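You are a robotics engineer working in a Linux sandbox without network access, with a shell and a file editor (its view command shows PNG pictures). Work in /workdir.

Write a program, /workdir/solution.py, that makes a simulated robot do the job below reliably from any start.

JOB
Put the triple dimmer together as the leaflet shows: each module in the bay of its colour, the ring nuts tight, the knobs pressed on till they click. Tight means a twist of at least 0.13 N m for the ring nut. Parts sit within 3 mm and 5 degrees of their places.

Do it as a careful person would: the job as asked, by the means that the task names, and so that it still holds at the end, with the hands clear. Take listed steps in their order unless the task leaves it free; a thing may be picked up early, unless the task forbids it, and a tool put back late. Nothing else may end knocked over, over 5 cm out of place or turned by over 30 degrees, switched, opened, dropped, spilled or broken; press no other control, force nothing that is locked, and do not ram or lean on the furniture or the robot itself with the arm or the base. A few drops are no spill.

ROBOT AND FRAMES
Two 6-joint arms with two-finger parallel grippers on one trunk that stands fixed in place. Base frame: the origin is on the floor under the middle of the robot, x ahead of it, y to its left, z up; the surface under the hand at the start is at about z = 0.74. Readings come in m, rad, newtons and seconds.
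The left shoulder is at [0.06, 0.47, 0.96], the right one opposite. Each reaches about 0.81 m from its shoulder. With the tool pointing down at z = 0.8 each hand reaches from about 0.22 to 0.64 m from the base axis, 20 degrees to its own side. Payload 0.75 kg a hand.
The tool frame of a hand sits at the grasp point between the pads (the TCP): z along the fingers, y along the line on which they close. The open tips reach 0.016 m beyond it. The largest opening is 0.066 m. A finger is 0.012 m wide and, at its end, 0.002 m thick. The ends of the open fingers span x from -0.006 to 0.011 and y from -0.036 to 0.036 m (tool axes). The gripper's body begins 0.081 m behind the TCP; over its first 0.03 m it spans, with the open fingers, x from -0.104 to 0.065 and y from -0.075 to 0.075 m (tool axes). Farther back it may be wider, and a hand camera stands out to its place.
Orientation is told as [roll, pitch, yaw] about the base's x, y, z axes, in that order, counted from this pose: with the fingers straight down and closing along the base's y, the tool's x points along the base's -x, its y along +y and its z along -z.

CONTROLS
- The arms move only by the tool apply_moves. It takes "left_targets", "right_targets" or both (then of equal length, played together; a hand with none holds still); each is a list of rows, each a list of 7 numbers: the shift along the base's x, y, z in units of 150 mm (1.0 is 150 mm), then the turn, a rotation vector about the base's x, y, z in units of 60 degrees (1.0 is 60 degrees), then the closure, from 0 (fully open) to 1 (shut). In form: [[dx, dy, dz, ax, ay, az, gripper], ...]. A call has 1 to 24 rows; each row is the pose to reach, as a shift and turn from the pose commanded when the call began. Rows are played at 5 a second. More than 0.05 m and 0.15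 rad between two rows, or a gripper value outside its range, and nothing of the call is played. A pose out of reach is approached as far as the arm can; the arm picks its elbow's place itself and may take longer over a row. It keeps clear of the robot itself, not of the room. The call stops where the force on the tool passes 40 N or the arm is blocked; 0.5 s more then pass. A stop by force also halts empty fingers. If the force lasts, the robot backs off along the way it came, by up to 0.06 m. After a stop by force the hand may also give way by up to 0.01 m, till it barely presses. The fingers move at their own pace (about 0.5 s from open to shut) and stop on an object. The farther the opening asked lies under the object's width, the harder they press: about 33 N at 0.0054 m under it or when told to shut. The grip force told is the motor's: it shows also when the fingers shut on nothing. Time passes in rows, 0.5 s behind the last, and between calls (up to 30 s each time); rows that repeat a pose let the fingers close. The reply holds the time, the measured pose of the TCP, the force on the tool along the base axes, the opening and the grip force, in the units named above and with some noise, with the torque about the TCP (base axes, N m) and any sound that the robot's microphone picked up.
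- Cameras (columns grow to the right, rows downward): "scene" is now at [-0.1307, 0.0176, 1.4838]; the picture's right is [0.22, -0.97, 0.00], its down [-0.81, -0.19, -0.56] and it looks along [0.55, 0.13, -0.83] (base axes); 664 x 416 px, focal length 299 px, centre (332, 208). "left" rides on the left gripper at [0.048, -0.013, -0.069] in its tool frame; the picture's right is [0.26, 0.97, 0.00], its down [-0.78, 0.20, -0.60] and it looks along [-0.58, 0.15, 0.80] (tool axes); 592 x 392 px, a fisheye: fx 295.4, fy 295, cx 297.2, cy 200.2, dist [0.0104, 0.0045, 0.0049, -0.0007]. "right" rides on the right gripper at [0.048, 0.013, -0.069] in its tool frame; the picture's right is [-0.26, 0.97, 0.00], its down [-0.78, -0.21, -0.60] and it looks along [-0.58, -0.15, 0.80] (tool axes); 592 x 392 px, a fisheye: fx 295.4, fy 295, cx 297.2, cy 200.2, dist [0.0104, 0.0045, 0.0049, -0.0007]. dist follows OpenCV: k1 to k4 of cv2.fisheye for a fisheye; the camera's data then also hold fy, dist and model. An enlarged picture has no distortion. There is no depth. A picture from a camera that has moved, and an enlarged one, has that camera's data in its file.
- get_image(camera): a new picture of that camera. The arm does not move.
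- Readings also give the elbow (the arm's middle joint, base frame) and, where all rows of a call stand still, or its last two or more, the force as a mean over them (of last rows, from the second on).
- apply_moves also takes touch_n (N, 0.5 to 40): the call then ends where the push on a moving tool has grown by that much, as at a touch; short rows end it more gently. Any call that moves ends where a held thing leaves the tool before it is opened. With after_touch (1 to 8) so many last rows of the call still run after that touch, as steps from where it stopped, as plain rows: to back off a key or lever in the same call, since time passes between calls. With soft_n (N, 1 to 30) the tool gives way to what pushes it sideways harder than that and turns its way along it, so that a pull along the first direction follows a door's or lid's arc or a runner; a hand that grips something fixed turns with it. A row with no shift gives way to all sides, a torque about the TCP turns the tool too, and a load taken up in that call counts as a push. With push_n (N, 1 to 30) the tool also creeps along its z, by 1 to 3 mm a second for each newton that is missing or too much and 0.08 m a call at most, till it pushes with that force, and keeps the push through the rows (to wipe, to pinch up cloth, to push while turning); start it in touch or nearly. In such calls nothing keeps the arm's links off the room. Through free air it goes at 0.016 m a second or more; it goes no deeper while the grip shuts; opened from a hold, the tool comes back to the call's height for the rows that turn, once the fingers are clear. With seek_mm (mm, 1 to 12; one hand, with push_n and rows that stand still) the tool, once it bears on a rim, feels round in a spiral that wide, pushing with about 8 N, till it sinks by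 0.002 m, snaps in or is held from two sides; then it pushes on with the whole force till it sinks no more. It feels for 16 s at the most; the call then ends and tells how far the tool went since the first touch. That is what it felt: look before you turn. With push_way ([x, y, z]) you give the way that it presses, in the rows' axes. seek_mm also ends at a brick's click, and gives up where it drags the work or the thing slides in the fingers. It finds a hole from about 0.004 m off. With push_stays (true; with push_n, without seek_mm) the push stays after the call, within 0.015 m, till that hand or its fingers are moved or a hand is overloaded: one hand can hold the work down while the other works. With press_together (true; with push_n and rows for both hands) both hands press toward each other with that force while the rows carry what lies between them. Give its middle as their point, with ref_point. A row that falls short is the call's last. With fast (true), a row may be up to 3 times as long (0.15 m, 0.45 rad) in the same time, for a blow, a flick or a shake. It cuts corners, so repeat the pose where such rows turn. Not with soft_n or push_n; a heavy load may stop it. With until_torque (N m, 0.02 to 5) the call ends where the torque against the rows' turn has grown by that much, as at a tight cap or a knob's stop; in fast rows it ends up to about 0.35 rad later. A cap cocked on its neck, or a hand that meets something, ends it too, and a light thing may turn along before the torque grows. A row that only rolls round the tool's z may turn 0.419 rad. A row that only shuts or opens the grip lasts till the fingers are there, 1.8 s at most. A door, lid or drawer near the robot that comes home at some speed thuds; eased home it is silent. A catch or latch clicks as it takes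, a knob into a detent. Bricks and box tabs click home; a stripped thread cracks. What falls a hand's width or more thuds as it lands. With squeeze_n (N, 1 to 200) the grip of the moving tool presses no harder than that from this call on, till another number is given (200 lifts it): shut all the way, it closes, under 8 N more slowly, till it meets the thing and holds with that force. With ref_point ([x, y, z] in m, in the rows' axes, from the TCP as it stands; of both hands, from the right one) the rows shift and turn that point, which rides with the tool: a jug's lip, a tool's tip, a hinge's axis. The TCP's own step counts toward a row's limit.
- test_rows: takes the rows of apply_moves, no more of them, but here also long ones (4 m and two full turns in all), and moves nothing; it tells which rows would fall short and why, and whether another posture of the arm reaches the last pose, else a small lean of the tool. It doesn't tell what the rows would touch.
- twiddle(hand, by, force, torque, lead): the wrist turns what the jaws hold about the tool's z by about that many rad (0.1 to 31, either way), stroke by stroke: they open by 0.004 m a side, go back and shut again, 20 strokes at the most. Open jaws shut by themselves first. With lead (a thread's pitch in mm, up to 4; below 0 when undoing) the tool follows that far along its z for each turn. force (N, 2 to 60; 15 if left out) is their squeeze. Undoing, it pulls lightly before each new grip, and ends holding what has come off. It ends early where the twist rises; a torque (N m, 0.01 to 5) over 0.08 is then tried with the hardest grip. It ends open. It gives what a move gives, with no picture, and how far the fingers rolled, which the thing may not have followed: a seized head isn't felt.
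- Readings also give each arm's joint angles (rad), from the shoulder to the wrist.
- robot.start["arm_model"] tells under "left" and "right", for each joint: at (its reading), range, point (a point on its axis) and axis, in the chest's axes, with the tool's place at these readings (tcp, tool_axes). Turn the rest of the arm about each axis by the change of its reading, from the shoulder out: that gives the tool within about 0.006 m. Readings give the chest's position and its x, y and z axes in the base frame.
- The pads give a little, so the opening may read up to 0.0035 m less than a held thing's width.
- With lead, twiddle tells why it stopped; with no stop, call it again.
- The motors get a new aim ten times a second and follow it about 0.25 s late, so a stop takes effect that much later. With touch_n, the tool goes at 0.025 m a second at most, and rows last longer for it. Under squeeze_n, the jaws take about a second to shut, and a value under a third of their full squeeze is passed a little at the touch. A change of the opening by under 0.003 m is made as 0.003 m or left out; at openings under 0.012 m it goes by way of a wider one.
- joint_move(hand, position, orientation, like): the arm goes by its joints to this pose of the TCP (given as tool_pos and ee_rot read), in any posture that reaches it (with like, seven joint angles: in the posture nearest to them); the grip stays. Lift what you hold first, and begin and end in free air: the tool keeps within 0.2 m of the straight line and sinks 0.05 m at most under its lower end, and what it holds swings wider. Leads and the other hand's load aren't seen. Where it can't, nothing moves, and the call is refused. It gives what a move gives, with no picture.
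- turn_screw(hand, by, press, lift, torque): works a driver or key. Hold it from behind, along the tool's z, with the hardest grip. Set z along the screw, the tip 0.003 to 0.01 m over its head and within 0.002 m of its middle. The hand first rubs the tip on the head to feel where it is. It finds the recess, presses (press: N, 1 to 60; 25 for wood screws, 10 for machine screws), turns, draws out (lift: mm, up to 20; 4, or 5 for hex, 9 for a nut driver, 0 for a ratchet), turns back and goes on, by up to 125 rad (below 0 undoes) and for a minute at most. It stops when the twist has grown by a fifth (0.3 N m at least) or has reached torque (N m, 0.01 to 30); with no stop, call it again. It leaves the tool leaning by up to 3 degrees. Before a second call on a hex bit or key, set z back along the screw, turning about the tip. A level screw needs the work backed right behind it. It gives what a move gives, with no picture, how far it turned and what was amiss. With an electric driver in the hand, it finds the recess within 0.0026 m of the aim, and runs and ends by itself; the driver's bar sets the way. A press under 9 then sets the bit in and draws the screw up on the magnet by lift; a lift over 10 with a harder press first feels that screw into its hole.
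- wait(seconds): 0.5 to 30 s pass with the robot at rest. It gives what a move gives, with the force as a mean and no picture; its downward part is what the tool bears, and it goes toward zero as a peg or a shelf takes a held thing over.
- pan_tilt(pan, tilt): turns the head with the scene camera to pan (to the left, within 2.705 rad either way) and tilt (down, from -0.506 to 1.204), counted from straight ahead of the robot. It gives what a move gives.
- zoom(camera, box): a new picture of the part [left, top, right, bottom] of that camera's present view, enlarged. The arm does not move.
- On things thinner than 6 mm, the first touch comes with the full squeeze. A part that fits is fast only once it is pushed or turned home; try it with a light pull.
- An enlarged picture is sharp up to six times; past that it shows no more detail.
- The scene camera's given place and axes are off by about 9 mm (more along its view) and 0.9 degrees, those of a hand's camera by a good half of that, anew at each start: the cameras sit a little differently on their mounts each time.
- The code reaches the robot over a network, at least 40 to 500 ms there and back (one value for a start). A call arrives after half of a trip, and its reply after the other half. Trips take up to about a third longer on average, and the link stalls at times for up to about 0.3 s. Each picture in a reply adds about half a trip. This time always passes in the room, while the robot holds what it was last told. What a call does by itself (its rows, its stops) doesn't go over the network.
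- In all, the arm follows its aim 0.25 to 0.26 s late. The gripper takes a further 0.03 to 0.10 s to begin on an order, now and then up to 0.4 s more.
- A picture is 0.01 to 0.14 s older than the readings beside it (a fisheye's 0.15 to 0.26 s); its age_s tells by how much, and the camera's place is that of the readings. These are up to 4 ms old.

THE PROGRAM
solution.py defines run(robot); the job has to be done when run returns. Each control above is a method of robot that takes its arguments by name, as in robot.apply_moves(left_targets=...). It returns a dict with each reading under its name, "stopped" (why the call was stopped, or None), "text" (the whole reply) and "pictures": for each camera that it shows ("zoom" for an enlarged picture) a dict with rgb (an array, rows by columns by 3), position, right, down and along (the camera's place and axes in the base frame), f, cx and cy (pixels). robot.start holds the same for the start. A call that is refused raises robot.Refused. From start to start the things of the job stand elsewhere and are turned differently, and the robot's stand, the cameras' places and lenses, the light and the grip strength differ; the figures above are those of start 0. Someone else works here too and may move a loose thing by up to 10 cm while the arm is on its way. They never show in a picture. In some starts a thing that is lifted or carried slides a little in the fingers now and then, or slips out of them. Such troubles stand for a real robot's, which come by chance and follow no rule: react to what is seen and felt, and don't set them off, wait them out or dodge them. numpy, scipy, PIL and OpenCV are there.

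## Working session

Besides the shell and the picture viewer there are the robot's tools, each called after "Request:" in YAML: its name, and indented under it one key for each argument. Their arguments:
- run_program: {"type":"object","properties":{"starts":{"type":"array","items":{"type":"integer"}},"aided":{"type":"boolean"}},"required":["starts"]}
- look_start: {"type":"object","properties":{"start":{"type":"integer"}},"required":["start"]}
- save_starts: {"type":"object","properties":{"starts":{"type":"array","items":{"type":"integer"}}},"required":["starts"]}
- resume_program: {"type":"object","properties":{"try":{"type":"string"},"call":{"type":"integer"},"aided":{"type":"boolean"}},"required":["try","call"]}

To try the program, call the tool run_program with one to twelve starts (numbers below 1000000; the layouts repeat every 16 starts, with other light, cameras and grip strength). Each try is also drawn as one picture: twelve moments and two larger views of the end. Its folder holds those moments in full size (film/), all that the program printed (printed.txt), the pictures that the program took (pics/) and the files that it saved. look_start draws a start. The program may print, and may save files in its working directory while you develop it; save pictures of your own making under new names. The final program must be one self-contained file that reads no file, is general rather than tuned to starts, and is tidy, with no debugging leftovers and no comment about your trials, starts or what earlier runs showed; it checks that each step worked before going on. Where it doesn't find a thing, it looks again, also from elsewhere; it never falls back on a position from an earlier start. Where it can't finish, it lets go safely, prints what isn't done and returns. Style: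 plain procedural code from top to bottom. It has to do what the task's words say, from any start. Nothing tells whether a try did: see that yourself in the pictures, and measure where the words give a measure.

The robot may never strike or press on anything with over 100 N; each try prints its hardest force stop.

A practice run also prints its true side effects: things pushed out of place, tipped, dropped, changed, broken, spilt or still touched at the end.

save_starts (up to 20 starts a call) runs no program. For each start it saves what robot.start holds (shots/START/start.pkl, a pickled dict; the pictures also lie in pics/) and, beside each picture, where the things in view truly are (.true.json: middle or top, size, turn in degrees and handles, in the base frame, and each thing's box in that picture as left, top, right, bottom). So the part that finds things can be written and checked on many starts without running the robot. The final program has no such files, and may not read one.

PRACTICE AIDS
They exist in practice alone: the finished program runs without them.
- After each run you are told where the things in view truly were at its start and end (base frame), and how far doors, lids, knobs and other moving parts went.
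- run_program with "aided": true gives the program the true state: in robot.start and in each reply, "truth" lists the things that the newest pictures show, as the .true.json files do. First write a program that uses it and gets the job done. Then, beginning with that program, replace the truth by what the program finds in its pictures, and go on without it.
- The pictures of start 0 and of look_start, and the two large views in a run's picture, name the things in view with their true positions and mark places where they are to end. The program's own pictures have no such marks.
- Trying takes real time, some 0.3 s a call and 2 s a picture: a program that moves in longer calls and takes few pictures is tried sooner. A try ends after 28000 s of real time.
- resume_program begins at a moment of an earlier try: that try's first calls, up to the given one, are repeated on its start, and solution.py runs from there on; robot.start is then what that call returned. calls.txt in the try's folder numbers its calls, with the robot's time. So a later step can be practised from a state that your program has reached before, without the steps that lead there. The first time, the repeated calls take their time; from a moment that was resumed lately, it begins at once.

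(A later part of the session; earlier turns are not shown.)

```bash
cd /workdir; cat dev/p2_*.py dev/p3_*.py
```

```text
# ---------------------------------------------------------------- shapes (sizes in mm)

BOARD_TOP, BOARD_THICKNESS = 0.752, 12 * MM
TABLE_TOP = BOARD_TOP - BOARD_THICKNESS
BAY_PITCH = 50


def line(a, b, step=3, weight=1.0):
    """Samples of an edge: place, direction and how surely the edge shows."""
    a, b = np.array(a, float), np.array(b, float)
    count = max(2, int(norm(b - a) / step))
    places = a + np.outer((np.arange(count) + 0.5) / count, b - a)
    return np.c_[places * MM, np.tile([*unit(b - a), weight], (count, 1))]


def outline(corners, step=3, weight=1.0):
    return np.vstack([line(a, b, step, weight) for a, b in zip(corners, np.roll(corners, -1, 0))])


def rectangle(x, y, z, middle=(0, 0)):
    return np.array([(-x, -y, z), (-x, y, z), (x, y, z), (x, -y, z)]) + (*middle, 0)


def ring(radius, z, count=32, middle=(0, 0)):
    angles = np.arange(count) * 2 * np.pi / count
    return np.c_[radius * np.cos(angles), radius * np.sin(angles), np.full(count, z)] + (*middle, 0)


def circle(radius, z, count=32, middle=(0, 0), weight=1.0):
    return np.c_[ring(radius, z, count, middle) * MM, np.cross(Z, ring(1, 0, count)), np.full(count, weight)]


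def solid(*corners):
    """The planes that bound a convex body."""
    return np.unique(np.round(ConvexHull(np.vstack(corners) * MM).equations, 7), axis=0)


def block(x, y, low, high, middle=(0, 0)):
    return solid(rectangle(x, y, low, middle), rectangle(x, y, high, middle))


def shape(edges, solids=(), cones=()):
    """Sharp edges, convex bodies that hide edges, and cones (radius, z, radius, z, weight) about z."""
    solids = [*solids, *(solid(ring(r0, z0, 24), ring(r1, z1, 24)) for r0, z0, r1, z1, _ in cones)]
    return {"edges": np.vstack(edges), "solids": solids, "cones": cones}


BAYS = np.array([-1, 0, 1]) * BAY_PITCH
HOUSING = shape(
    [outline(rectangle(29, 84, 29)), outline(rectangle(22.8, 81.3, 29)),
     *(outline(rectangle(16, 10, 3, (0, y)), 2) for y in BAYS),
     *(line((x, -60, 0), (x, 60, 0), 4, 0.5) for x in (-29, 29)),
     *(line((x, y, 10), (x, y, 29), 3, 0.5) for x, y, _ in rectangle(29, 84, 0))],
    [block(29, 84, 0, 3), *(block(3.1, 84, 0, 29, (x, 0)) for x in (-25.9, 25.9)),
     *(block(29, 1.35, 0, 29, (0, y)) for y in (-82.65, 82.65)),
     *(block(23, 2, 0, 12.5, (0, y + side)) for y in BAYS for side in (-15.7, 15.7))])

MODULE = shape(
    [outline(rectangle(21.9, 12.9, 25.7), 2), outline(rectangle(21.8, 12.8, 0.3), 2, 0.7),
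     *(line((x, y, 1), (x, y, 25), 2, 0.7) for x, y, _ in rectangle(21.8, 12.8, 0)),
     *(circle(2.6, 26, 12, (x, y)) for x, y, _ in rectangle(16.15, 6.55, 0)),
     circle(5, 26, 16, weight=0.7), circle(2.1, 53.2, 12, weight=0.7)],
    [block(21.8, 12.8, 0.3, 25.7)], [(5, 26, 5, 36.8, 1), (3, 38, 3, 51, 1)])
KNOB = shape([circle(14.9, 0, 40), circle(11.3, 0, 32), circle(13.05, 24, 40)],
             cones=[(14.9, 0, 14.65, 21.3, 1), (14.65, 21.3, 13.05, 24, 0.3)])
NUT = shape([circle(radius, z, count) for radius, count in ((9.85, 32), (5.9, 20)) for z in (0, 8)],
            cones=[(9.85, 0, 9.85, 8, 0.5)])
PLATE = shape([outline(rectangle(29, 84, 3)), outline(rectangle(29, 84, 0), 6, 0.3),
               *(circle(5.8, 3, 20, (0, y)) for y in BAYS)], [block(29, 84, 0, 3)])


def axis_turns(tilts, step):
    """Turns that point the z axis all round at these tilts (degrees)."""
    return [spin(Z, towards) @ spin(Y, tilt * DEG) for tilt in tilts
            for towards in np.linspace(0, 2 * np.pi, max(1, round(360 * np.sin(tilt * DEG) / step)), endpoint=False)]


# For each kind of part: the height of its middle, the radius of a close look, the area it covers in a picture,
# the ways it may lie, boxes or cylinders (half sizes, middle) that fill it and balls (x, y, z, radius) that cover it.
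MODULE.update(
    round=False, cell=1.2, middle=13, radius=48, area=(500, 4000), bodies=[((22, 13, 13), (0, 0, 13)), ((5, 13.6), (0, 0, 39.6))],
    balls=[(-11, 0, 13, 19), (11, 0, 13, 19), (0, 0, 43, 11)],
    turns=[*(tip @ spin(Z, yaw * DEG) for tip in axis_turns((0, 20), 30) for yaw in range(0, 180, 10)),
           *(tip @ spin(Z, yaw * DEG) for tip in axis_turns([90], 10) for yaw in (0, 90))])
KNOB.update(round=True, cell=1.2, middle=12, radius=36, area=(150, 1600), bodies=[((15, 12), (0, 0, 12))], balls=[(0, 0, 12, 19)],
            turns=axis_turns((0, 25, 65, 90, 115, 155, 180), 12))
NUT.update(round=True, cell=0.8, middle=4, radius=32, area=(50, 600), bodies=[((10, 4), (0, 0, 4))], balls=[(0, 0, 4, 11)],
           turns=axis_turns((0, 20, 35, 50, 70), 15) + axis_turns([90], 12)[:15])
PLATE.update(round=False, cell=1.6, middle=1.5, radius=95, bodies=[((29, 84, 1.5), (0, 0, 1.5))],
             balls=[(x, y, 1.5, 12) for x in (-19, 19) for y in span(75, 25)],
             turns=[spin(Z, yaw * DEG) for yaw in range(0, 180, 3)])
COLOURS = ("red", "green", "blue")
KINDS = {"red": MODULE, "green": MODULE, "blue": MODULE, "knob": KNOB, "nut": NUT, "shield": PLATE, "face plate": PLATE}

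LEAFLET_LEAN = spin(Y, -63 * DEG)
LEAFLET_CORNERS = carry(LEAFLET_LEAN, rectangle(148.5, 210, 0, (148.5, 0)))
LEAFLET = shape([outline(LEAFLET_CORNERS, 10)])

FINGER = np.array([(-1.6, 0, 16), (8.3, 0, 16), (-1.6, 2, 16), (8.3, 2, 16),
                   (-14.4, 3.6, -20), (15.6, 3.6, -20), (-14.4, 17.8, -20), (15.6, 17.8, -20),
                   (-25, 7, -55), (25, 7, -55), (-25, 33, -55), (25, 33, -55)])
FINGER_SOLIDS = {side: solid(FINGER * (1, side, 1)) for side in (-1, 1)}


# ---------------------------------------------------------------- pictures

# From red, green and blue to brightness and two colour balances, which shadows change less.
TONES = np.float32([[0.3, 1.5, 0], [0.5, -1.5, 1.5], [0.2, 0, -1.5]])


def project(picture, points):
    """Pixels of points given in the base frame."""
    x, y, z = np.moveaxis(carry(inv(picture["pose"]), points), -1, 0)
    if picture.get("model") == "fisheye":
        radius = np.hypot(x, y) + 1e-9
        angle = np.arctan2(radius, z)
        scale = angle * np.polyval([*picture["dist"][::-1], 1], angle**2) / radius
    else:
        scale = 1 / np.maximum(z, 1e-4)
    return np.stack([picture["cx"] + picture["f"] * x * scale,
                     picture["cy"] + picture.get("fy", picture["f"]) * y * scale], -1) - 0.5


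def onto_level(picture, pixels, z):
    """Where the rays through pixels of an undistorted picture meet a level plane."""
    flat = (np.asarray(pixels) + 0.5 - (picture["cx"], picture["cy"])) / picture["f"]
    rays = np.concatenate([flat, np.ones_like(flat[..., :1])], -1) @ picture["pose"][:3, :3].T
    eye = picture["pose"][:3, 3]
    return eye + rays * (z - eye[2]) / np.minimum(rays[..., 2:], -1e-3)


def within(picture, pixels, margin=4):
    rows, columns = picture["rgb"].shape[:2]
    return np.all((pixels > margin) & (pixels < (columns - margin, rows - margin)), -1)


def sample(image, pixels):
    flat = np.resize(pixels.astype(np.float32), (pixels.size // 2048 + 1, 1024, 2))
    values = cv2.remap(image, flat, None, cv2.INTER_LINEAR, borderMode=cv2.BORDER_REPLICATE)
    return values.reshape(flat.size // 2, -1)[:pixels.size // 2].reshape(*pixels.shape[:-1], -1)


def locate_camera(picture):
    """Sets the picture's true camera pose, and the fingers that stand in its view."""
    camera = picture["camera"]
    if camera == "scene":
        picture.update(pose=state["scene_fix"] @ camera_pose(picture), screens=[])
        return picture
    tool = true_pose(camera, picture["joints"])
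    picture.update(tool=tool, pose=tool @ eye_mount(camera),
                   screens=[(tool @ shift(y=side * picture["opening"] / 2), [planes], -1.0 * MM)
                            for side, planes in FINGER_SOLIDS.items()])
    return picture


def develop(picture, camera):
    picture = dict(picture, camera=camera)
    picture["smooth"] = cv2.GaussianBlur(picture["rgb"].astype(np.float32), (0, 0), 0.7) + 16
    if camera in HANDS:
        picture["joints"] = backward(camera, camera_pose(picture) @ inv(arms[camera]["mount"]))
        picture["opening"] = opening(camera)
    return locate_camera(picture)


def take_picture(camera):
    return develop(command("get_image", camera=camera)["pictures"][camera], camera)


def take_close_up(camera, point, radius):
    """An enlarged picture of a ball about a point."""
    view = dict(state["start"]["pictures"][camera])
    view["pose"] = tool_now(camera) @ eye_mount(camera) if camera in HANDS else state["scene_pose"]
    size = np.array(view["rgb"].shape[1::-1])
    half = np.clip(view["f"] * radius / norm(point - view["pose"][:3, 3]), 40, size[1] / 2 - 1)
    middle = np.clip(project(view, point), half, size - half)
    box = np.r_[middle - half, middle + half].round().astype(int).tolist()
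    return develop(command("zoom", camera=camera, box=box)["pictures"]["zoom"], camera)


def colour_balance(picture):
    """For each pixel, the logarithms of red over green, of green, and of blue over green."""
    if "balance" not in picture:
        logs = np.log(cv2.GaussianBlur(picture["rgb"].astype(np.float32), (0, 0), 1.2) + 4)
        picture["balance"] = logs - logs[..., 1:2] * np.float32([1, 0, 1])
    return picture["balance"]


def white_of(picture, housing):
    pixels = project(picture, carry(housing, grid((-26, 26), span(80, 5), [29]) * MM))
    return np.median(sample(colour_balance(picture), pixels[within(picture, pixels)]), 0)


def colour_mask(picture, name):
    red, light, blue = np.moveaxis(colour_balance(picture) - state["white", picture["camera"]], -1, 0)
    if name == "nut":
        tint = np.hypot(red, blue)
        size = int(6 * MM * picture["f"] / (picture["pose"][2, 3] - TABLE_TOP)) * 2 + 1
        around = cv2.medianBlur((tint[::4, ::4] * 255).clip(0, 100).astype(np.uint8), size)
        return tint < 0.65 * cv2.resize(around, tint.shape[::-1]) / 255 - 0.03
    return {"red": (red > 0.6) & (blue > -0.5), "green": (red < -0.25) & (blue < -0.1),
            "blue": (blue > 0.25) & (red < -0.15), "knob": (blue < -0.62) & (red > -0.1),
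            "cloth": (red < 0.09) & (light < -0.4)}[name]


def bay_colours(picture):
    """The bay of each colour, from the patches on the housing's floor and front."""
    spots = np.vstack([grid(span(14, 4), span(8, 4), [3]), grid([-29], span(8, 4), (14, 17, 20))])
    pixels = project(picture, carry(state["housing"], (spots + np.outer(BAYS, Y)[:, None]) * MM))
    votes = {name: sample(colour_mask(picture, name).astype(np.float32), pixels).sum((1, 2)) for name in COLOURS}
    order = max(itertools.permutations(COLOURS), key=lambda names: sum(votes[it][k] for k, it in enumerate(names)))
    return dict(zip(order, BAYS))


# ---------------------------------------------------------------- fitting shapes to pictures

def hidden(points, eye, pose, solids, skin):
    """Which points lie behind convex bodies, thinned by skin, as seen from the eye."""
    points, eye = carry(inv(pose), points), carry(inv(pose), eye)
    result = np.zeros(len(points), bool)
    for planes in solids:
        near = points @ planes[:, :3].T + planes[:, 3] + skin
        rate = eye @ planes[:, :3].T + planes[:, 3] + skin - near
        cut = -near / np.where(np.abs(rate) < 1e-12, 1e-12, rate)
        result |= np.where(rate < 0, cut, 0).max(1).clip(0) < np.where(rate >= 0, cut, 1).min(1).clip(None, 1)
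    return result


def seen_edges(picture, model, pose):
    """The edge samples of a model, outlines of its cones included, that the picture can show."""
    eye = picture["pose"][:3, 3]
    local = carry(inv(pose), eye) / MM
    edges = [model["edges"]]
    for r0, z0, r1, z1, weight in model["cones"]:
        cosine = (r0 + (r1 - r0) * (local[2] - z0) / (z1 - z0)) / (norm(local[:2]) + 1e-9)
        for angle in heading(local) + np.array([-1, 1]) * np.arccos(cosine) if abs(cosine) < 1 else []:
            out = np.array([np.cos(angle), np.sin(angle), 0])
            edges.append(line(r0 * out + z0 * Z, r1 * out + z1 * Z, 2, weight))
    edges = np.vstack(edges)
    points = carry(pose, edges[:, :3])
    shown = within(picture, project(picture, points))
    for screen in [(pose, model["solids"], 0.1 * MM), *picture["screens"]]:
        shown &= ~hidden(points, eye, *screen)
    return edges[shown]


def edge_pixels(picture, edges, pose):
    """Pixels of edge samples and the edges' normals in the picture."""
    pixels = project(picture, carry(pose, edges[:, :3]))
    along = unit(project(picture, carry(pose, edges[:, :3] + 1e-4 * edges[:, 3:6])) - pixels)
    return pixels, along[:, ::-1] * (-1, 1)


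def edge_maps(picture, scale):
    """For eight directions, how strongly an edge of that direction shows about each pixel."""
    if ("maps", scale) not in picture:
        small = cv2.resize(picture["smooth"], None, fx=1 / scale, fy=1 / scale, interpolation=cv2.INTER_AREA)
        tones = np.log(small) @ TONES
        dx, dy = cv2.Sobel(tones, -1, 1, 0) / 4, cv2.Sobel(tones, -1, 0, 1) / 4
        steps = [norm(dx * np.cos(a) + dy * np.sin(a), axis=2) for a in np.arange(8) * np.pi / 8]
        maps = [np.tanh(np.maximum(steps[k] - steps[k - 4] - 0.02, 0) / 0.15) for k in range(8)]
        picture["maps", scale] = np.array([cv2.GaussianBlur(cv2.dilate(m, np.ones((2, 2)), anchor=(0, 0)), (0, 0), 0.7)
                                           for m in maps], np.float32)
    return picture["maps", scale]


def sweep(pictures, model, poses, shifts, cell, keep):
    """Tries each pose at each shift against the pictures' edges, blurred to a cell's size; gives the best few."""
    scales = [max(1, round(cell * it["f"] / norm(poses[0][:3, 3] - it["pose"][:3, 3]))) for it in pictures]
    found = []
    for pose in poses:
        scores, total = np.zeros(len(shifts)), 4
        for picture, scale in zip(pictures, scales):
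            maps, edges = edge_maps(picture, scale), seen_edges(picture, model, pose)
            edges = edges[np.linspace(0, len(edges) - 1, min(len(edges), 80)).astype(int)]
            bins = np.round(heading(edge_pixels(picture, edges, pose)[1]) / (np.pi / 8)).astype(int) % 8
            pixels = project(picture, carry(pose, edges[:, :3]) + shifts[:, None])
            cells = np.clip((pixels + 0.5) / scale - 0.5, 0, np.array(maps.shape[:0:-1]) - 1).astype(int)
            scores += maps[bins, cells[..., 1], cells[..., 0]] * within(picture, pixels) @ edges[:, 6]
            total += edges[:, 6].sum()
        found.append((scores.max() / total, shift(*shifts[scores.argmax()]) @ pose))
    return [pose for _, pose in sorted(found, key=lambda item: -item[0])[:keep]]


def find_edges(picture, pixels, normals, reach):
    """For each pixel, how far along its normal the likeliest edge lies, and how clear it is."""
    steps = np.arange(-reach - 1.5, reach + 1.6, 0.5)
    across, along = normals[:, None, None], normals[:, None, None, ::-1] * (1, -1)
    patch = pixels[:, None, None] + steps[:, None, None] * across + np.array([[-1.5], [0], [1.5]]) * along
    profile = sample(picture["smooth"], patch).mean(2)
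    profile = profile / profile.mean(1, keepdims=True) @ TONES
    contrast = norm(profile[:, 4:] - profile[:, :-4], axis=2)
    before, middle, after, steps = contrast[:, :-2], contrast[:, 1:-1], contrast[:, 2:], steps[3:-3]
    merit = (middle >= after) * (middle > before) * np.tanh(middle / 0.2) * np.exp(-(steps / reach) ** 2)
    at = np.arange(len(pixels)), merit.argmax(1)
    fine = (before - after)[at] / np.minimum((before - 2 * middle + after)[at], -1e-9)
    return steps[at[1]] + np.clip(fine / 4, -0.5, 0.5), np.tanh((middle[at] / 0.1) ** 2) * (merit[at] > 0)


def refine(pictures, model, pose, spread, reaches=(6, 4, 3, 2, 2, 1.5), prior=None):
    """Draws a pose onto the pictures' edges. spread: how far it may shift and turn from the prior."""
    prior = pose if prior is None else prior
    stiffness = np.diag(np.array(spread, float) ** -2)
    nudges = [twist(step) for step in np.eye(6) * 1e-5]
    for reach in reaches:
        rows, misses, clear, weights = [], [], [], []
        for picture in pictures:
            edges = seen_edges(picture, model, pose)
            if len(edges) < 8:
                continue
            pixels, normals = edge_pixels(picture, edges, pose)
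            offsets, clarity = find_edges(picture, pixels, normals, reach)
            moved = project(picture, carry(pose @ nudges, edges[:, :3])) - pixels
            rows.append((moved * normals).sum(2).T / 1e-5)
            misses.append(offsets), clear.append(clarity), weights.append(edges[:, 6])
        if not rows:
            return {"pose": pose, "quality": 0.0, "merit": -np.inf}
        rows, misses, clear, weights = map(np.concatenate, (rows, misses, clear, weights))
        step, pull = np.zeros(6), stiffness @ untwist(inv(prior) @ pose)
        for _ in range(4):
            trust = clear * weights / (1 + ((misses - rows @ step) / (0.3 * reach)) ** 2)
            sureness = rows.T @ (rows * trust[:, None])
            step = np.linalg.solve(sureness + stiffness, rows.T @ (trust * misses) - pull)
        pose = pose @ twist(step)
    support = clear * weights * np.exp(-((misses - rows @ step) / 1.2) ** 2)
    return {"pose": pose, "quality": support.sum() / (weights.sum() + 4), "sureness": sureness,
            "merit": support.sum() - 0.4 * weights.sum()}


def best_fit(pictures, model, poses, spread, **options):
    fits = [refine(pictures, model, pose, spread, **options) for pose in poses]
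    return max(fits, key=lambda fit: fit["quality"], default={"pose": None, "quality": 0.0})


def level_shifts(half_x, half_y, step):
    return grid(span(half_x, step), span(half_y, step), [0])


def view_shifts(picture, half, step):
    return level_shifts(half, half, step) @ picture["pose"][:3, :3].T
```

```bash
cd /workdir; cat dev/p4_*.py dev/p5_*.py
```

```text
# ---------------------------------------------------------------- keeping clear

TRAVEL_FLOOR = BOARD_TOP + 72 * MM
BOARD_HALF, BOARD_MIDDLE = (150, 320), (10, 0)

# Balls (x, y, z, radius) that cover a finger, from its inner face outward, and the rest of the hand.
FINGER_BALLS = np.array([(-0.6, 1, 15, 1), (7.3, 1, 15, 1), (-1.5, 3, 8, 3), (7, 3, 8, 3),
                         (-3, 5, 0, 4.5), (7, 5, 0, 4.5), (-4.5, 7.5, -10, 6.5), (7.5, 7.5, -10, 6.5),
                         (-7, 10.5, -20, 9), (8, 10.5, -20, 9), (-9, 15, -37, 13), (9, 15, -37, 13),
                         (-12, 20, -55, 17), (12, 20, -55, 17), (0, 22, -75, 24)]) * MM
HAND_BALLS = np.array([*((x, y, -95, 19) for x in (-10, 10) for y in span(66, 22)),
                       *((x, y, -128, 26) for x in (-45, -72, -100) for y in (-14, 14)),
                       (50, -10, -80, 23), (50, 10, -80, 23), (45, 0, -102, 25),
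                       (0, 0, -135, 45), (0, 0, -175, 45), (0, 0, -215, 50)]) * MM


def body(pose, half, middle=(0, 0, 0)):
    """A box (three half sizes, mm) or a cylinder (radius and half height) to keep clear of."""
    return inv(pose @ shift(*np.multiply(middle, MM))), np.multiply(half, MM)


def hand_balls(width):
    """Balls that cover the hand, with the more to spare the farther they are from the fingertips."""
    fingers = FINGER_BALLS + (0, width / 2, 0, 0)
    balls = np.vstack([fingers, fingers * (1, -1, 1, 1), HAND_BALLS])
    balls[:, 3] += 0.03 * (15 * MM - balls[:, 2])
    return balls


def clearance(poses, balls, bodies, floor=TABLE_TOP):
    """For each pose, the least gap between balls that ride on it and a floor or any of the bodies."""
    middles = carry(poses, balls[:, :3]).astype(np.float32)
    gaps = middles[..., 2] - floor
    for into, half in bodies:
        local = np.abs(carry(into.astype(np.float32), middles))
        if len(half) == 2:
            local = np.stack([norm(local[..., :2], axis=-1), local[..., 2]], -1)
        over = local - half
        gaps = np.minimum(gaps, norm(over.clip(0), axis=-1) + over.max(-1).clip(None, 0))
    return (gaps - balls[:, 3]).min(-1)


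def bodies_of(part):
    slack = 0 if "seat" in part else 2
    return [body(part["pose"], np.add(half, slack), middle) for half, middle in part["kind"]["bodies"]]


def obstacles(but=None):
    """All that the hands have to keep clear of: the board first, then the housing, then the rest."""
    if "housing" not in state:
        return []
    housing, foot = state["housing"], twist(sum(arms[hand]["errors"][6:12] for hand in HANDS) / 2)
    return [body(housing, (*BOARD_HALF, 6), (*BOARD_MIDDLE, -6)), body(housing, (29, 84, 14.5), (0, 0, 14.5)),
            *(body(housing, (38, 10, 4.5), (0, y, 4.5)) for y in (-88, 88)),
            body(foot, (245, 700, 50), (-60, 0, 786)),
            *(body(foot @ shift(*arms[hand]["shoulder"]), (95, 90), (0, 0, -40)) for hand in HANDS),
            *state["clutter"], *(it for part in state["parts"] if part is not but for it in bodies_of(part))]


def screens(bodies, skin):
    """Bodies as things that hide others from a camera."""
    return [(inv(into), [block(*half[[0, -2]] / MM, -half[-1] / MM, half[-1] / MM)], skin) for into, half in bodies]


def travel(hand, goal):
    """Goes up, across and down to a pose, by the lowest way that is clear."""
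    held = arms[hand]["held"]
    balls, bodies = hand_balls(opening(hand)), obstacles(held)
    if held:
        load = np.multiply(held["kind"]["balls"], MM)
        balls = np.vstack([balls, np.c_[carry(held["in_hand"], load[:, :3]), load[:, 3]]])
    direct = true_pose(hand, np.linspace(joints_now(hand), joints_for(hand, goal), 17))
    lowest = (carry(direct, balls[:, :3])[..., 2] - balls[:, 3]).min(1)
    bow = np.sqrt(np.sin(np.linspace(0, np.pi, 17)).clip(0))
    ways = []
    for back, up in itertools.product((0, 0.04, 0.09, 0.15), (0, 0.04)):
        poses = direct.copy()
        poses[:, 2, 3] += np.maximum(TRAVEL_FLOOR - lowest, 0) + up * bow
        poses[:, 0, 3] -= back * bow
        path = np.clip(joints_for(hand, poses), JOINT_LOW, JOINT_HIGH)
        ways.append((min(clearance(true_pose(hand, path[1:-1]), balls, bodies).min(), 0.008), path))
        if ways[-1][0] == 0.008:
            break
    return follow(hand, [*max(ways, key=lambda way: way[0])[1], joints_for(hand, goal)])


def park(hand):
    spot = arms[hand]["shoulder"] + (0.28, 0.02 * arms[hand]["side"], 0.02)
    if norm(tool_now(hand)[:3, 3] - spot) > 0.05:
        travel(hand, frame(TOOL_DOWN, spot))


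def go_to(hand, goal):
    """Travels to a pose with the other arm out of the way; tells whether the tool got there."""
    park(HANDS[hand == "left"])
    for _ in range(2):
        reply = travel(hand, goal)
        miss = untwist(inv(goal) @ tool_now(hand))
        if reply["stopped"] or norm(miss[:3]) > 0.012 or norm(miss[3:]) > 0.08:
            log("  go_to missed", hand, mm(miss[:3]), dg(miss[3:]), said(reply)) #DBG
            rise(hand, 0.02)
            continue
        return True
    return False


def viewpoints(hand, point, distances, but=None):
    """Tool poses from which the hand's camera sees a point, their lines of sight and what each costs."""
    options = grid(span(np.pi, 15 * DEG)[1:], span(45 * DEG, 15 * DEG), distances)
    tools = attitude(options[:, 0], options[:, 1])
    eyes = tools @ eye_mount(hand)
    sight = eyes[:, :3, :3] @ unit(np.array([0, -0.25, 1]))
    places = point - options[:, 2:] * sight
    tools[:, :3, 3] = places - eyes[:, :3, 3]
    joints = joints_for(hand, tools)
    good = (joint_margin(joints) > 0.03) & (sight[:, 2] < -0.55) & (tools[:, 2, 3] > point[2] + 0.045)
    good[good] = clearance(tools[good], hand_balls(FULL_OPENING), obstacles()) > 0.02
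    cost = 2 * sight[:, 2] + 10 * options[:, 2] + 0.25 * np.abs(joints - joints_now(hand)).max(1)
    for screen in screens(obstacles(but), -4 * MM):
        cost += 2 * hidden(places, point, *screen)
    return tools[good], sight[good], cost[good]


def attitude(headings, leans, tilts=0.0):
    """Tool turns: the closing line's heading, a lean about that line, and a tilt of the line itself."""
    return spin(Z, headings) @ spin(X, tilts) @ spin(Y, leans) @ frame(TOOL_DOWN)


# ---------------------------------------------------------------- the bench and the arms' calibration

BOARD = shape([outline(rectangle(*BOARD_HALF, 0, BOARD_MIDDLE), 10),
               outline(rectangle(*BOARD_HALF, -12, BOARD_MIDDLE), 10, 0.5), HOUSING["edges"][::2]],
              [block(*BOARD_HALF, -12, 0, BOARD_MIDDLE), *HOUSING["solids"]])
ON_LEVEL = [0.02, 0.02, 1e-5, 1e-5, 1e-5, 0.1]
ERROR_SPREAD = np.r_[[0.015] * 3, [0.05] * 3, 0.025, 0.025, 0.005, 0.003, 0.003, 0.03, [0.006] * 3, [0.01] * 3]


def scene_overview():
    picture = take_picture("scene")
    state["scene_pose"] = picture["pose"]
    return picture


def find_housing():
    """The housing's pose, which from here on anchors the frame for the cameras and the arms."""
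    for pan in (None, 0.0, 0.4, -0.4):
        if pan is not None:
            command("pan_tilt", pan=pan, tilt=0.95)
        overview = scene_overview()
        poses = [shift(0.47, 0, BOARD_TOP) @ spin(Z, yaw) for yaw in span(30 * DEG, 5 * DEG)]
        for guess in sweep([overview], HOUSING, poses, level_shifts(0.2, 0.28, 0.003), 0.003, 2):
            close = take_close_up("scene", guess[:3, 3], 0.085)
            poses = [guess @ spin(Z, yaw) for yaw in span(6 * DEG, 1.5 * DEG)]
            poses = sweep([close], HOUSING, poses, level_shifts(0.012, 0.012, 0.001), 0.0012, 3)
            fit = best_fit([close], HOUSING, poses, [0.02, 0.02, 0.01, 0.015, 0.015, 0.1])
            if fit["quality"] > 0.65:
                seen = refine([overview, close], BOARD, fit["pose"], [0.01] * 3 + [0.015] * 3, (3, 2, 2, 1.5))["pose"]
                ray = seen[:3, 3] - close["pose"][:3, 3]
                housing = shift(*seen[:3, 3] + ray * (BOARD_TOP - seen[2, 3]) / ray[2]) @ spin(Z, heading(seen[:3, 0]))
                state["scene_fix"] = housing @ inv(seen) @ state["scene_fix"]
                state["scene_pose"] = locate_camera(overview)["pose"]
                return housing, overview, locate_camera(close)
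    return None, None, None


def calibration_views(hand, count):
    """Joint angles from which the hand's camera sees the housing, as unlike each other as may be."""
    target = carry(state["housing"], (0, 0, 0.02))
    angles = grid(span(np.pi, 20 * DEG), span(40 * DEG, 20 * DEG), span(25 * DEG, 25 * DEG), (0.19, 0.26))
    tools = attitude(*angles[:, :3].T)
    eyes = tools @ arms[hand]["mount"]
    sight = carry(eyes, unit(np.array([0, -0.3, 1]))) - eyes[:, :3, 3]
    tools[:, :3, 3] = target - angles[:, 3:] * sight - eyes[:, :3, 3]
    joints = joints_for(hand, tools)
    good = (joint_margin(joints) > 0.05) & (sight[:, 2] < -0.6) & (tools[:, 2, 3] > TRAVEL_FLOOR + 0.035)
    joints = joints[good][clearance(tools[good], hand_balls(FULL_OPENING), obstacles()) > 0.035]
    weights = np.array([2, 1, 1, 1, 1, 0.4])
    chosen = [joints[norm((joints - joints_now(hand)) * weights, axis=1).argmin()]]
    while len(chosen) < count:
        chosen.append(joints[norm((joints[:, None] - chosen) * weights, axis=2).min(1).argmax()])
    order = [chosen.pop(0)]
    while chosen:
        order.append(chosen.pop(np.abs(chosen - order[-1]).max(1).argmin()))
    return order


def solve_errors(hand, sightings):
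    """Joint offsets, the arm's foot and the camera's seat that best explain the sightings."""
    joints, seen, sureness = map(np.array, zip(*sightings))
    noise = inv(sureness + np.eye(6)) + np.diag([2e-4] * 3 + [1e-3] * 3) ** 2
    whiten = np.swapaxes(np.linalg.cholesky(inv(noise)), 1, 2)

    def misfit(errors):
        gaps = inv(true_pose(hand, joints, errors) @ eye_mount(hand, errors) @ seen) @ state["housing"]
        gaps = np.c_[gaps[:, :3, 3], turn_vector(gaps[:, :3, :3])]
        return np.r_[errors / ERROR_SPREAD, (whiten @ gaps[..., None]).ravel()]

    result = least_squares(misfit, arms[hand]["errors"], loss="soft_l1", x_scale=ERROR_SPREAD)
    arms[hand]["errors"] = result.x
    return norm(result.fun[len(ERROR_SPREAD):].reshape(-1, 6), axis=1)


def calibrate(hand):
    """Learns where this arm's tool and camera truly are, from looks at the empty housing."""
    housing, sightings, whites = state["housing"], [], []
    for joints in calibration_views(hand, 10):
        go_to(hand, true_pose(hand, joints))
        doubt = (0.2, 0.14, 0.1, 0.06)[min(len(sightings), 3)]
        picture = take_close_up(hand, carry(housing, (0, 0, 0.02)), 0.09 + 0.2 * doubt)
        ray = housing[:3, 3] - picture["pose"][:3, 3]
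        poses = [shift(*ray * share) @ housing @ spin(Z, yaw)
                 for share in span(doubt / 2, 0.03) for yaw in span(doubt / 2, 0.035)]
        guesses = sweep([picture], HOUSING, poses, view_shifts(picture, doubt * norm(ray), 0.0015), 0.0015, 4)
        fit = best_fit([picture], HOUSING, guesses, [0.03] * 3 + [0.1] * 3, reaches=(8, 6, 4, 3, 2, 2, 1.5))
        note("calibration", picture, HOUSING, fit) #DBG
        if fit["quality"] > 0.7:
            whites.append(white_of(picture, fit["pose"]))
            sightings.append((picture["joints"], inv(picture["pose"]) @ fit["pose"], fit["sureness"]))
            misfits = solve_errors(hand, sightings)
    if len(sightings) < 5:
        return False
    state["white", hand] = np.median(whites, 0)
    log("calibrated", hand, len(sightings), np.round(misfits, 1)) #DBG
    solve_errors(hand, [sighting for sighting, misfit in zip(sightings, misfits) if misfit < 3 * np.median(misfits)])
    return True
```

```bash
cd /workdir; cat dev/p6_*.py dev/p7_*.py
```

```text
# ---------------------------------------------------------------- finding the parts

def support_under(point):
    over_board = np.all(np.abs(carry(inv(state["housing"]), point)[..., :2] / MM - BOARD_MIDDLE) < BOARD_HALF, -1)
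    return np.where(over_board, BOARD_TOP, TABLE_TOP)


def on_bench(points):
    return np.all(np.abs(carry(inv(state["housing"]), points)[..., :2] - (0.04, 0.05)) < (0.265, 0.5), -1)


def blobs(picture, name, covers, grain=3):
    """Pixels of each patch of a colour that lies on the bench and behind none of the covering screens."""
    mask = colour_mask(picture, name)
    ground = onto_level(picture, np.c_[columns, rows], TABLE_TOP)
    shown = on_bench(ground)
    for screen in covers + picture["screens"]:
        shown[shown] = ~hidden(ground[shown], picture["pose"][:3, 3], *screen)
    mask[rows, columns] = shown
    mask = cv2.morphologyEx(mask.astype(np.uint8), cv2.MORPH_OPEN, np.ones((grain, grain)))
    count, labels = cv2.connectedComponents(cv2.dilate(mask, np.ones((7, 7))))
    return [np.c_[columns, rows][labels[rows, columns] == label] for label in range(1, count)]


def spots(picture, name, covers):
    """Where on the bench the picture shows patches of this part's colour and size, the largest first."""
    found = []
    for pixels in sorted(blobs(picture, name, covers), key=len, reverse=True):
        middle = cv2.boundingRect(pixels) @ np.array([[1, 0], [0, 1], [0.5, 0], [0, 0.5]]) - 0.5
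        height = 6 * MM if name == "nut" else 13 * MM
        point = onto_level(picture, middle, support_under(onto_level(picture, middle, BOARD_TOP + height)) + height)
        area = len(pixels) * (carry(inv(picture["pose"]), point)[2] / picture["f"] / MM) ** 2
        if KINDS[name]["area"][0] < area < KINDS[name]["area"][1]:
            found.append(point)
    return found


def middle_of(part):
    return carry(part["pose"], part["kind"]["middle"] * MM * Z)


def in_room(picture, but=None):
    """The picture, with what stands about in the room as screens."""
    return dict(picture, screens=picture["screens"] + screens(obstacles(but), 2.5 * MM))


def fit_part(pictures, kind, point, turns, shifts, spread, keep):
    """The likeliest poses of a part whose middle lies about a point, the best first."""
    poses = [shift(*point) @ way @ shift(z=-kind["middle"] * MM) for way in turns]
    reach = 0.002 * pictures[0]["f"] / norm(point - pictures[0]["pose"][:3, 3])
    reaches = np.maximum(reach * np.array([1, 0.75, 0.5, 0.35, 0.25, 0, 0]), 2)
    fits = [refine(pictures, kind, pose, [spread] * 3 + [0.15] * 3, reaches)
            for pose in sweep(pictures, kind, poses, shifts, kind["cell"] * MM, keep)]
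    return sorted(fits, key=lambda fit: -fit["merit"])


def add_part(name, pose, picture):
    state["parts"].append({"name": name, "kind": KINDS[name], "pose": pose, "seen_from": picture["pose"][:3, :3]})


def missing(name):
    """How many parts of this name are not yet found."""
    return (3 if name in ("knob", "nut") else 1) - sum(part["name"] == name for part in state["parts"])


def spot_parts(pictures):
    """Adds the modules, knobs and nuts that these pictures show to the known parts."""
    for name in filter(missing, (*COLOURS, "knob", "nut")):
        kind, covers, leads, found = KINDS[name], screens(obstacles()[1:], -2 * MM), [], []
        for picture in pictures:
            for point in spots(picture, name, covers)[:8]:
                pixel = project(picture, point)
                leads.append((min(*pixel, *(picture["rgb"].shape[1::-1] - pixel)), point, picture))
        for inset, point, picture in sorted(leads, key=lambda item: -item[0]):
            if inset > 10 and all(norm(point - other[1]) > 18 * MM for other in found):
                shifts = view_shifts(picture, 0.007, 0.0012)
                fit = fit_part([in_room(picture)], kind, point, kind["turns"], shifts, 0.002, 6)[0]
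                if fit["quality"] > (0.58 if picture["camera"] == "scene" else 0.45):
                    found.append((fit["quality"], point, fit["pose"], picture))
        for _, _, pose, picture in sorted(found, key=lambda item: -item[0])[:missing(name)]:
            add_part(name, pose, picture)


def spot_plates(overview):
    """Adds the shield and the face plate to the known parts, looking for them first square to the housing."""
    origin = state["housing"] @ shift(0.04, 0.05, 0.008)
    places = carry(origin, level_shifts(0.24, 0.48, 0.004))
    for turns in (PLATE["turns"][:1], PLATE["turns"][:1], PLATE["turns"][:1], *[PLATE["turns"][::2]] * 3):
        if not missing("shield") + missing("face plate"):
            break
        places = places[clearance(frame(origin=places), np.array([[0, 0, 0.02, 0]]), obstacles()[1:]) > 0.025]
        guess = sweep([overview], PLATE, [origin @ way for way in turns], places - origin[:3, 3], 0.004, 1)[0]
        places = places[norm(places - guess[:3, 3], axis=1) > 0.02]
        close = take_close_up("scene", guess[:3, 3], 0.1)
        turns = [frame(guess[:3, :3]) @ spin(Z, yaw) for yaw in span(6 * DEG, 1.5 * DEG)]
        fit = fit_part([in_room(close)], PLATE, guess[:3, 3], turns, view_shifts(close, 0.012, 0.0015), 0.003, 3)[0]
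        face = project(close, carry(fit["pose"], grid((-18, 18), span(70, 10), [3]) * MM))
        _, light, blue = np.median(sample(colour_balance(close), face), 0) - state["white", "scene"]
        name = "face plate" if light - 2 * blue > -0.3 else "shield"
        note(name + " %.2f" % (light - 2 * blue), close, PLATE, fit) #DBG
        if fit["quality"] > 0.6 and missing(name):
            add_part(name, fit["pose"], close)


def spot_clutter(overview):
    """Marks the leaflet and any heap of cloth as things to keep clear of."""
    housing = state["housing"]
    poses = [housing @ shift(0.26, 0, -BOARD_THICKNESS) @ spin(Z, yaw) for yaw in span(24 * DEG, 3 * DEG)]
    guesses = sweep([overview], LEAFLET, poses, level_shifts(0.11, 0.3, 0.006), 0.006, 3)
    fit = best_fit([overview], LEAFLET, guesses, [0.02, 0.02, 1e-4, 1e-4, 0.03, 0.1])
    note("leaflet", overview, LEAFLET, fit) #DBG
    if fit["quality"] > 0.5:
        state["clutter"].append(body(fit["pose"] @ LEAFLET_LEAN, (150, 212, 5), (148.5, 0, 0)))
    for pixels in blobs(overview, "cloth", screens(obstacles(), -0.01), grain=13):
        ground = carry(inv(housing), onto_level(overview, pixels, TABLE_TOP + 0.02))[:, :2] / MM
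        low, high = ground.min(0), ground.max(0)
        state["clutter"].append(body(housing, (*(high - low) / 2, 40), (*(high + low) / 2, 28)))
        log("heap", low, high) #DBG


def assembly():
    """The housing as it looks with the plates that are on it."""
    top = 29 + sum(3 for part in state["parts"] if part["kind"] is PLATE and "seat" in part)
    if top == 29:
        return HOUSING
    return shape([HOUSING["edges"], outline(rectangle(29, 84, top))], [block(29, 84, 0, top)])


def measure_housing(picture, search):
    """Where the housing is in this picture; where it has plainly moved, all that is on it moves along."""
    housing, model = state["housing"], assembly()
    fitted = [it for part in state["parts"] if "seat" in part and part["kind"] is not PLATE for it in bodies_of(part)]
    view = dict(picture, screens=picture["screens"] + screens(fitted, -MM))
    poses = [housing @ spin(Z, yaw) for yaw in span(4 * search, 0.02)]
    guesses = sweep([view], model, poses, level_shifts(search, search, 0.001), 0.001, 2)
    fit = best_fit([view], model, [housing, *guesses], [0.002, 0.002, 0.0004, 0.002, 0.002, 0.02])
    note("housing", view, model, fit, housing) #DBG
    if fit["quality"] < 0.5:
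        return None
    if norm(carry(fit["pose"], rectangle(0, 0.05, 0)) - carry(housing, rectangle(0, 0.05, 0)), axis=1).max() > 2 * MM:
        state["housing"] = shift(*fit["pose"][:2, 3], BOARD_TOP) @ spin(Z, heading(fit["pose"][:3, 0]))
        for part in state["parts"]:
            part["pose"] = state["housing"] @ (part["seat"] if "seat" in part else inv(housing) @ part["pose"])
    return fit["pose"]


def survey():
    """Finds all loose parts anew with the head's camera."""
    for hand in HANDS:
        park(hand)
    state["parts"] = [part for part in state["parts"] if "seat" in part]
    overview = scene_overview()
    measure_housing(take_close_up("scene", state["housing"][:3, 3], 0.11), 0.03)
    spot_plates(overview)
    middles = carry(state["housing"], grid((-0.1, 0.11), (-0.19, 0.21), [0]))
    tiles = [take_close_up("scene", middle, 0.15) for middle in middles]
    spot_parts(tiles)
    log_parts(tiles) #DBG


def search(name):
    """Looks over the bench with the hands' cameras, into what the head's camera doesn't see."""
    wanted = missing(name)
    for place in sorted(grid((-0.15, 0.03, 0.17), span(0.36, 0.18), [0]), key=lambda it: norm(it - 0.08 * X)):
        point = carry(state["housing"], place)
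        hand = "left" if place[1] >= 0 else "right"
        tools, sights, costs = viewpoints(hand, point + 0.04 * Z, (0.15, 0.19))
        if len(tools) and go_to(hand, tools[(costs + 4 * sights[:, 2]).argmin()]):
            picture = take_close_up(hand, point, 0.15)
            spot_parts([picture])
            log_parts([picture]) #DBG
        if missing(name) < wanted:
            break


def straighten(kind, pose):
    """A pose set level where it nearly is, and of a round part turned so that its y axis lies level."""
    middle, axis = carry(pose, kind["middle"] * MM * Z), pose[:3, 2]
    if axis[2] < 0 and (kind is NUT or kind is PLATE):
        pose, axis = pose @ spin(X, np.pi), -axis
    rotation = spin(Z, heading(axis)) @ spin(Y, angle_between(axis, Z)) if kind["round"] else frame(pose[:3, :3])
    if angle_between(axis, Z) < (11 if kind["round"] else 3) * DEG:
        rotation = spin(Z, 0.0 if kind["round"] else heading(pose[:3, 0]))
        resting = support_under(middle) + kind["middle"] * MM
        middle[2] = resting if abs(middle[2] - resting) < 2.5 * MM else middle[2]
    return shift(*middle) @ rotation @ shift(z=-kind["middle"] * MM)


def inspect(part):
    """Looks at a part from two or three sides with a hand's camera, to learn just how it lies."""
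    kind, point = part["kind"], middle_of(part)
    views = {hand: viewpoints(hand, point, (0.2, 0.25) if kind is PLATE else (0.14, 0.18, 0.23), part) for hand in HANDS}
    hand = max(HANDS, key=lambda it: len(views[it][0]))
    tools, sights, costs = views[hand]
    step = 1.4 * kind["cell"] * MM
    shifts = grid(span(0.004, step), span(0.004, step), span(0.012, step)) @ part["seen_from"].T
    turns, pictures, fits = [frame(part["pose"][:3, :3]), *kind["turns"]], [], []
    for _ in range(min(len(tools), 4)):
        best = costs.argmin()
        costs = costs + 3 * np.exp(-(angle_between(sights, sights[best]) / 0.5) ** 2)
        if go_to(hand, tools[best]):
            pictures.append(in_room(take_close_up(hand, point, kind["radius"] * MM), part))
        if len(pictures) > 1:
            fits = fit_part(pictures, kind, point, turns, shifts, 0.004, 10)
            apart = [angle_between(fit["pose"][:3, 2], fits[0]["pose"][:3, 2]) for fit in fits]
            rivals = [fit["merit"] for fit, angle in zip(fits, apart) if 0.3 < angle < (2.8 if kind is NUT else 4)]
            log_fits(part, pictures, fits, rivals) #DBG
            if len(pictures) > 2 or fits[0]["merit"] > max(rivals, default=-np.inf) + 12 or fits[0]["quality"] < 0.25:
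                break
    if not fits or fits[0]["quality"] < 0.4:
        return False
    part["pose"] = straighten(kind, fits[0]["pose"])
    return True


def look_again(hand, part, pose, search, spread):
    """The part's pose as the hand's camera now sees it near where it is thought to be, or None."""
    kind = part["kind"]
    picture = take_close_up(hand, carry(pose, kind["middle"] * MM * Z), (kind["radius"] - 4) * MM)
    view = in_room(picture, part)
    middle = pose @ shift(z=kind["middle"] * MM)
    ways = [np.eye(4)] + [spin(axis, way * angle) for axis, angle in zip(np.eye(3), spread[3:]) if angle > 0.05
                          for way in (-2, -1, 1, 2)]
    poses = [middle @ way @ inv(middle) @ pose for way in ways]
    guesses = sweep([view], kind, poses, view_shifts(view, search, 0.0005), 0.0005, 3)
    fit = best_fit([view], kind, [pose, *guesses], spread, prior=pose, reaches=(8, 6, 4, 3, 2, 2))
    note("again " + part["name"], view, kind, fit, pose) #DBG
    return fit["pose"] if fit["quality"] > 0.35 else None


# ---------------------------------------------------------------- planning how to hold and move a part

ALL_ROUND = span(np.pi, 15 * DEG)[1:]
HOLD = np.dtype([("tool", float, (4, 4)), ("heading", float), ("lean", float), ("width", float)])


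def holds_for(headings, leans, width, height, depth, offset):
    """Ways to hold a part: the tool's pose in the part's frame for each heading and lean (degrees). The jaws pinch
    its axis at a height, at a depth of the tool and, when they lean, offset to their lower corner (mm)."""
    headings, leans = grid(headings, np.unique(np.r_[leans, np.negative(leans)]) * DEG).T
    pad = np.stack(np.broadcast_arrays(3 - offset * np.clip(leans / (35 * DEG), -1, 1), 0, depth), -1)
    holds = np.zeros(len(leans), HOLD)
    holds["tool"] = shift(z=height * MM) @ attitude(headings, leans) @ frame(origin=-pad * MM)
    holds["heading"], holds["lean"], holds["width"] = headings, leans, width * MM
    return holds


ENDWISE, SIDEWISE = (-np.pi / 2, np.pi / 2), (0, np.pi)
MODULE["holds"] = np.r_[holds_for(ALL_ROUND, range(0, 56, 5), 10, 34.5, 11, 0),
                        holds_for(ENDWISE, range(0, 181, 5), 44, 13, 11, 0),
                        holds_for(SIDEWISE, range(0, 181, 5), 26, 13, 11, 0)]
KNOB["holds"] = holds_for(ALL_ROUND, range(0, 181, 5), 30, 12.5, 11, 0)
NUT["holds"] = np.r_[holds_for(ALL_ROUND, range(0, 56, 5), 19.7, 2, 16, 5),
                     holds_for(ALL_ROUND, range(60, 91, 5), 19.7, 4, 13, 0)]
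PLATE["holds"] = holds_for(ENDWISE, range(0, 51, 5), 58, 1.5, 13, 2)


def gape(width):
    """How wide the jaws stand round a thing of this width before they shut."""
    return min(width + 15 * MM, FULL_OPENING)


def hold_costs(hand, part, poses, holds, costs=0.0):
    """Adds what it costs to come straight down onto the part in each pose and hold; infinite where the arm can't."""
    tools = poses @ holds["tool"]
    lean, slant = angle_between(tools[..., :3, 2], -Z), tools[..., 2, 1]
    costs = np.where((lean < 56 * DEG) & (np.abs(slant) < 0.52), costs + lean**2 + 6 * slant**2, np.inf)
    chosen = np.isfinite(costs)
    if not chosen.any():
        return costs
    tools, widths, more = tools[chosen], np.broadcast_to(holds["width"], costs.shape)[chosen], costs[chosen]
    joints = joints_for(hand, tools)
    margin = np.minimum(joint_margin(joints), joint_margin(joints_for(hand, shift(z=0.05) @ tools)))
    more += np.where(margin > 0.03, 0.05 / (margin.clip(0) + 0.02) + 0.02 * np.abs(joints[:, 5]), np.inf)
    for failed in state["failures"]:
        more += 1.5 * (norm((inv(failed) @ tools - np.eye(4)) * (1, 1, 1, 15), axis=(1, 2)) < 0.6)
    more[np.argsort(more)[1500:]] = np.inf
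    board, *others = obstacles(part)
    for width in np.unique(widths):
        some, balls = np.isfinite(more) & (widths == width), hand_balls(gape(width))
        room = np.min([clearance(tools[some], balls[balls[:, 2] < -0.03], [board]),
                       *(clearance(shift(z=up) @ tools[some], balls, others, 0) for up in (0, 0.025))], 0)
        free = np.minimum(room, clearance(tools[some], balls, [board])) > 0.3 * MM
        more[some] += np.where(free, 0.004 / (room.clip(0) + 0.003), np.inf)
    costs[chosen] = more
    return costs


def cheapest_move(part, pose, tip, steepest, count, places_for):
    """The hand, hold and place that best take a part from a pose to where its axis is tipped by so much.
    places_for gives the places that go with some holds, and what it costs to go on from each."""
    holds, best = part["kind"]["holds"], {"cost": np.inf}
    leans = np.abs((holds["lean"] + tip + np.pi) % (2 * np.pi) - np.pi)
    usable = (leans < steepest) & ((tip == 0) | (holds["width"] > 15 * MM))
    holds, leans = holds[usable], leans[usable]
    for hand in HANDS:
        picks = hold_costs(hand, part, pose, holds)
        chosen = np.argsort(picks + leans**2)[:min(count, np.isfinite(picks).sum())]
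        if len(chosen):
            places, onward = places_for(hand, holds[chosen])
            way = norm(places[..., :3, 3] - pose[:3, 3], axis=-1)
            costs = hold_costs(hand, part, places, holds[chosen], picks[chosen] + onward + 0.5 * way)
            row, column = np.unravel_index(costs.argmin(), costs.shape)
            if costs.min() < best["cost"]:
                place = np.broadcast_to(places, (*costs.shape, 4, 4))[row, column]
                best = {"cost": costs.min(), "hand": hand, "hold": holds[chosen[column]], "place": place}
    return best


def free_spots(part):
    """Places on the board, in the head camera's plain view, where a part can be put down for a while."""
    places = grid(np.arange(-0.1, 0.11, 0.05), np.arange(-0.08, 0.29, 0.06), [0])
    places = carry(state["housing"], places[(places[:, 0] < 0) | (places[:, 1] > 0.12)])
    room = clearance(frame(origin=places), np.array([[0, 0, 0.008, 0]]), obstacles(part)[1:], 0)
    return places[room > min(0.05, np.sort(room)[-7])]


def resting_places(kind, holds, tip, spots):
    """For each spot and heading, the poses in which a part in these holds rests upright (tip 0) or lying."""
    half = kind["bodies"][0][0]
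    lying = half[0] if kind["round"] else np.where(holds["width"] > 30 * MM, half[1], half[0])
    rises = frame(origin=np.outer(np.broadcast_to(lying if tip else half[-1], len(holds)), Z) * MM)
    ways = rises @ spin(Y, tip) @ spin(Z, -holds["heading"]) @ shift(z=-kind["middle"] * MM)
    return (frame(origin=spots)[:, None] @ spin(Z, ALL_ROUND)).reshape(-1, 1, 4, 4) @ ways


def plan(part, goals):
    """The next move of a part: to one of its goals, else to stand on the board, else to lie there the handier."""
    kind, pose = part["kind"], part["pose"]

    def final_move(start):
        steepest = (51 if kind is PLATE else 36) * DEG
        return cheapest_move(part, start, 0.0, steepest, 400, lambda *_: (goals[:, None], 0.0))

    def standing(_, holds):
        return resting_places(kind, holds, 0.0, spots), np.repeat(onward, len(ALL_ROUND))[:, None]

    def lying(hand, holds):
        places = resting_places(kind, holds, tip, spots)
        halfway = kind["holds"][np.isclose(np.abs(kind["holds"]["lean"]), 45 * DEG) & (kind["holds"]["width"] > 15 * MM)]
        return places, hold_costs(hand, part, places[:, :, None], halfway).min(2)

    move = dict(final_move(pose), final=True)
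    if move["cost"] > 3.2 and kind is not PLATE:
        spots = free_spots(part)
        onward = [final_move(shift(*spot))["cost"] for spot in spots]
        staged = cheapest_move(part, pose, 0.0, 56 * DEG, 16, standing)
        move = dict(staged, final=False) if staged["cost"] < move["cost"] else move
        for tip in (-90 * DEG, 90 * DEG) if move["cost"] > 5.5 else ():
            staged = cheapest_move(part, pose, tip, 56 * DEG, 3, lying)
            staged["cost"] += min(onward) + 1.5
            move = dict(staged, final=False) if staged["cost"] < move["cost"] else move
    return move if move["cost"] < np.inf else None


def plan_strokes(nut, seat, hands, leans, height):
    """The hand, and the tool's poses along a clockwise arc about a nut, that serve best for turning it."""
    poses, best = seat @ spin(Z, -np.arange(72) * 5 * DEG), (-np.inf, None, None)
    for hand, hold in itertools.product(hands, holds_for([0], leans, 19.7, height, 16, 5)):
        costs, tools = hold_costs(hand, nut, poses, hold), poses @ hold["tool"]
        joints = joints_for(hand, tools)
        linked = np.abs(np.roll(joints, -1, 0) - joints).max(1) < 0.3
        for first in np.flatnonzero(np.isfinite(costs)):
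            arc = (first + np.arange(36)) % 72
            arc = arc[np.cumprod(np.isfinite(costs[arc]) & np.r_[True, linked[arc[:-1]]]) > 0]
            worth = np.log(len(arc)) - costs[arc].mean() - abs(hold["lean"])
            if len(arc) > 8 and worth > best[0]:
                best = worth, hand, tools[arc]
    return best[1:]
```

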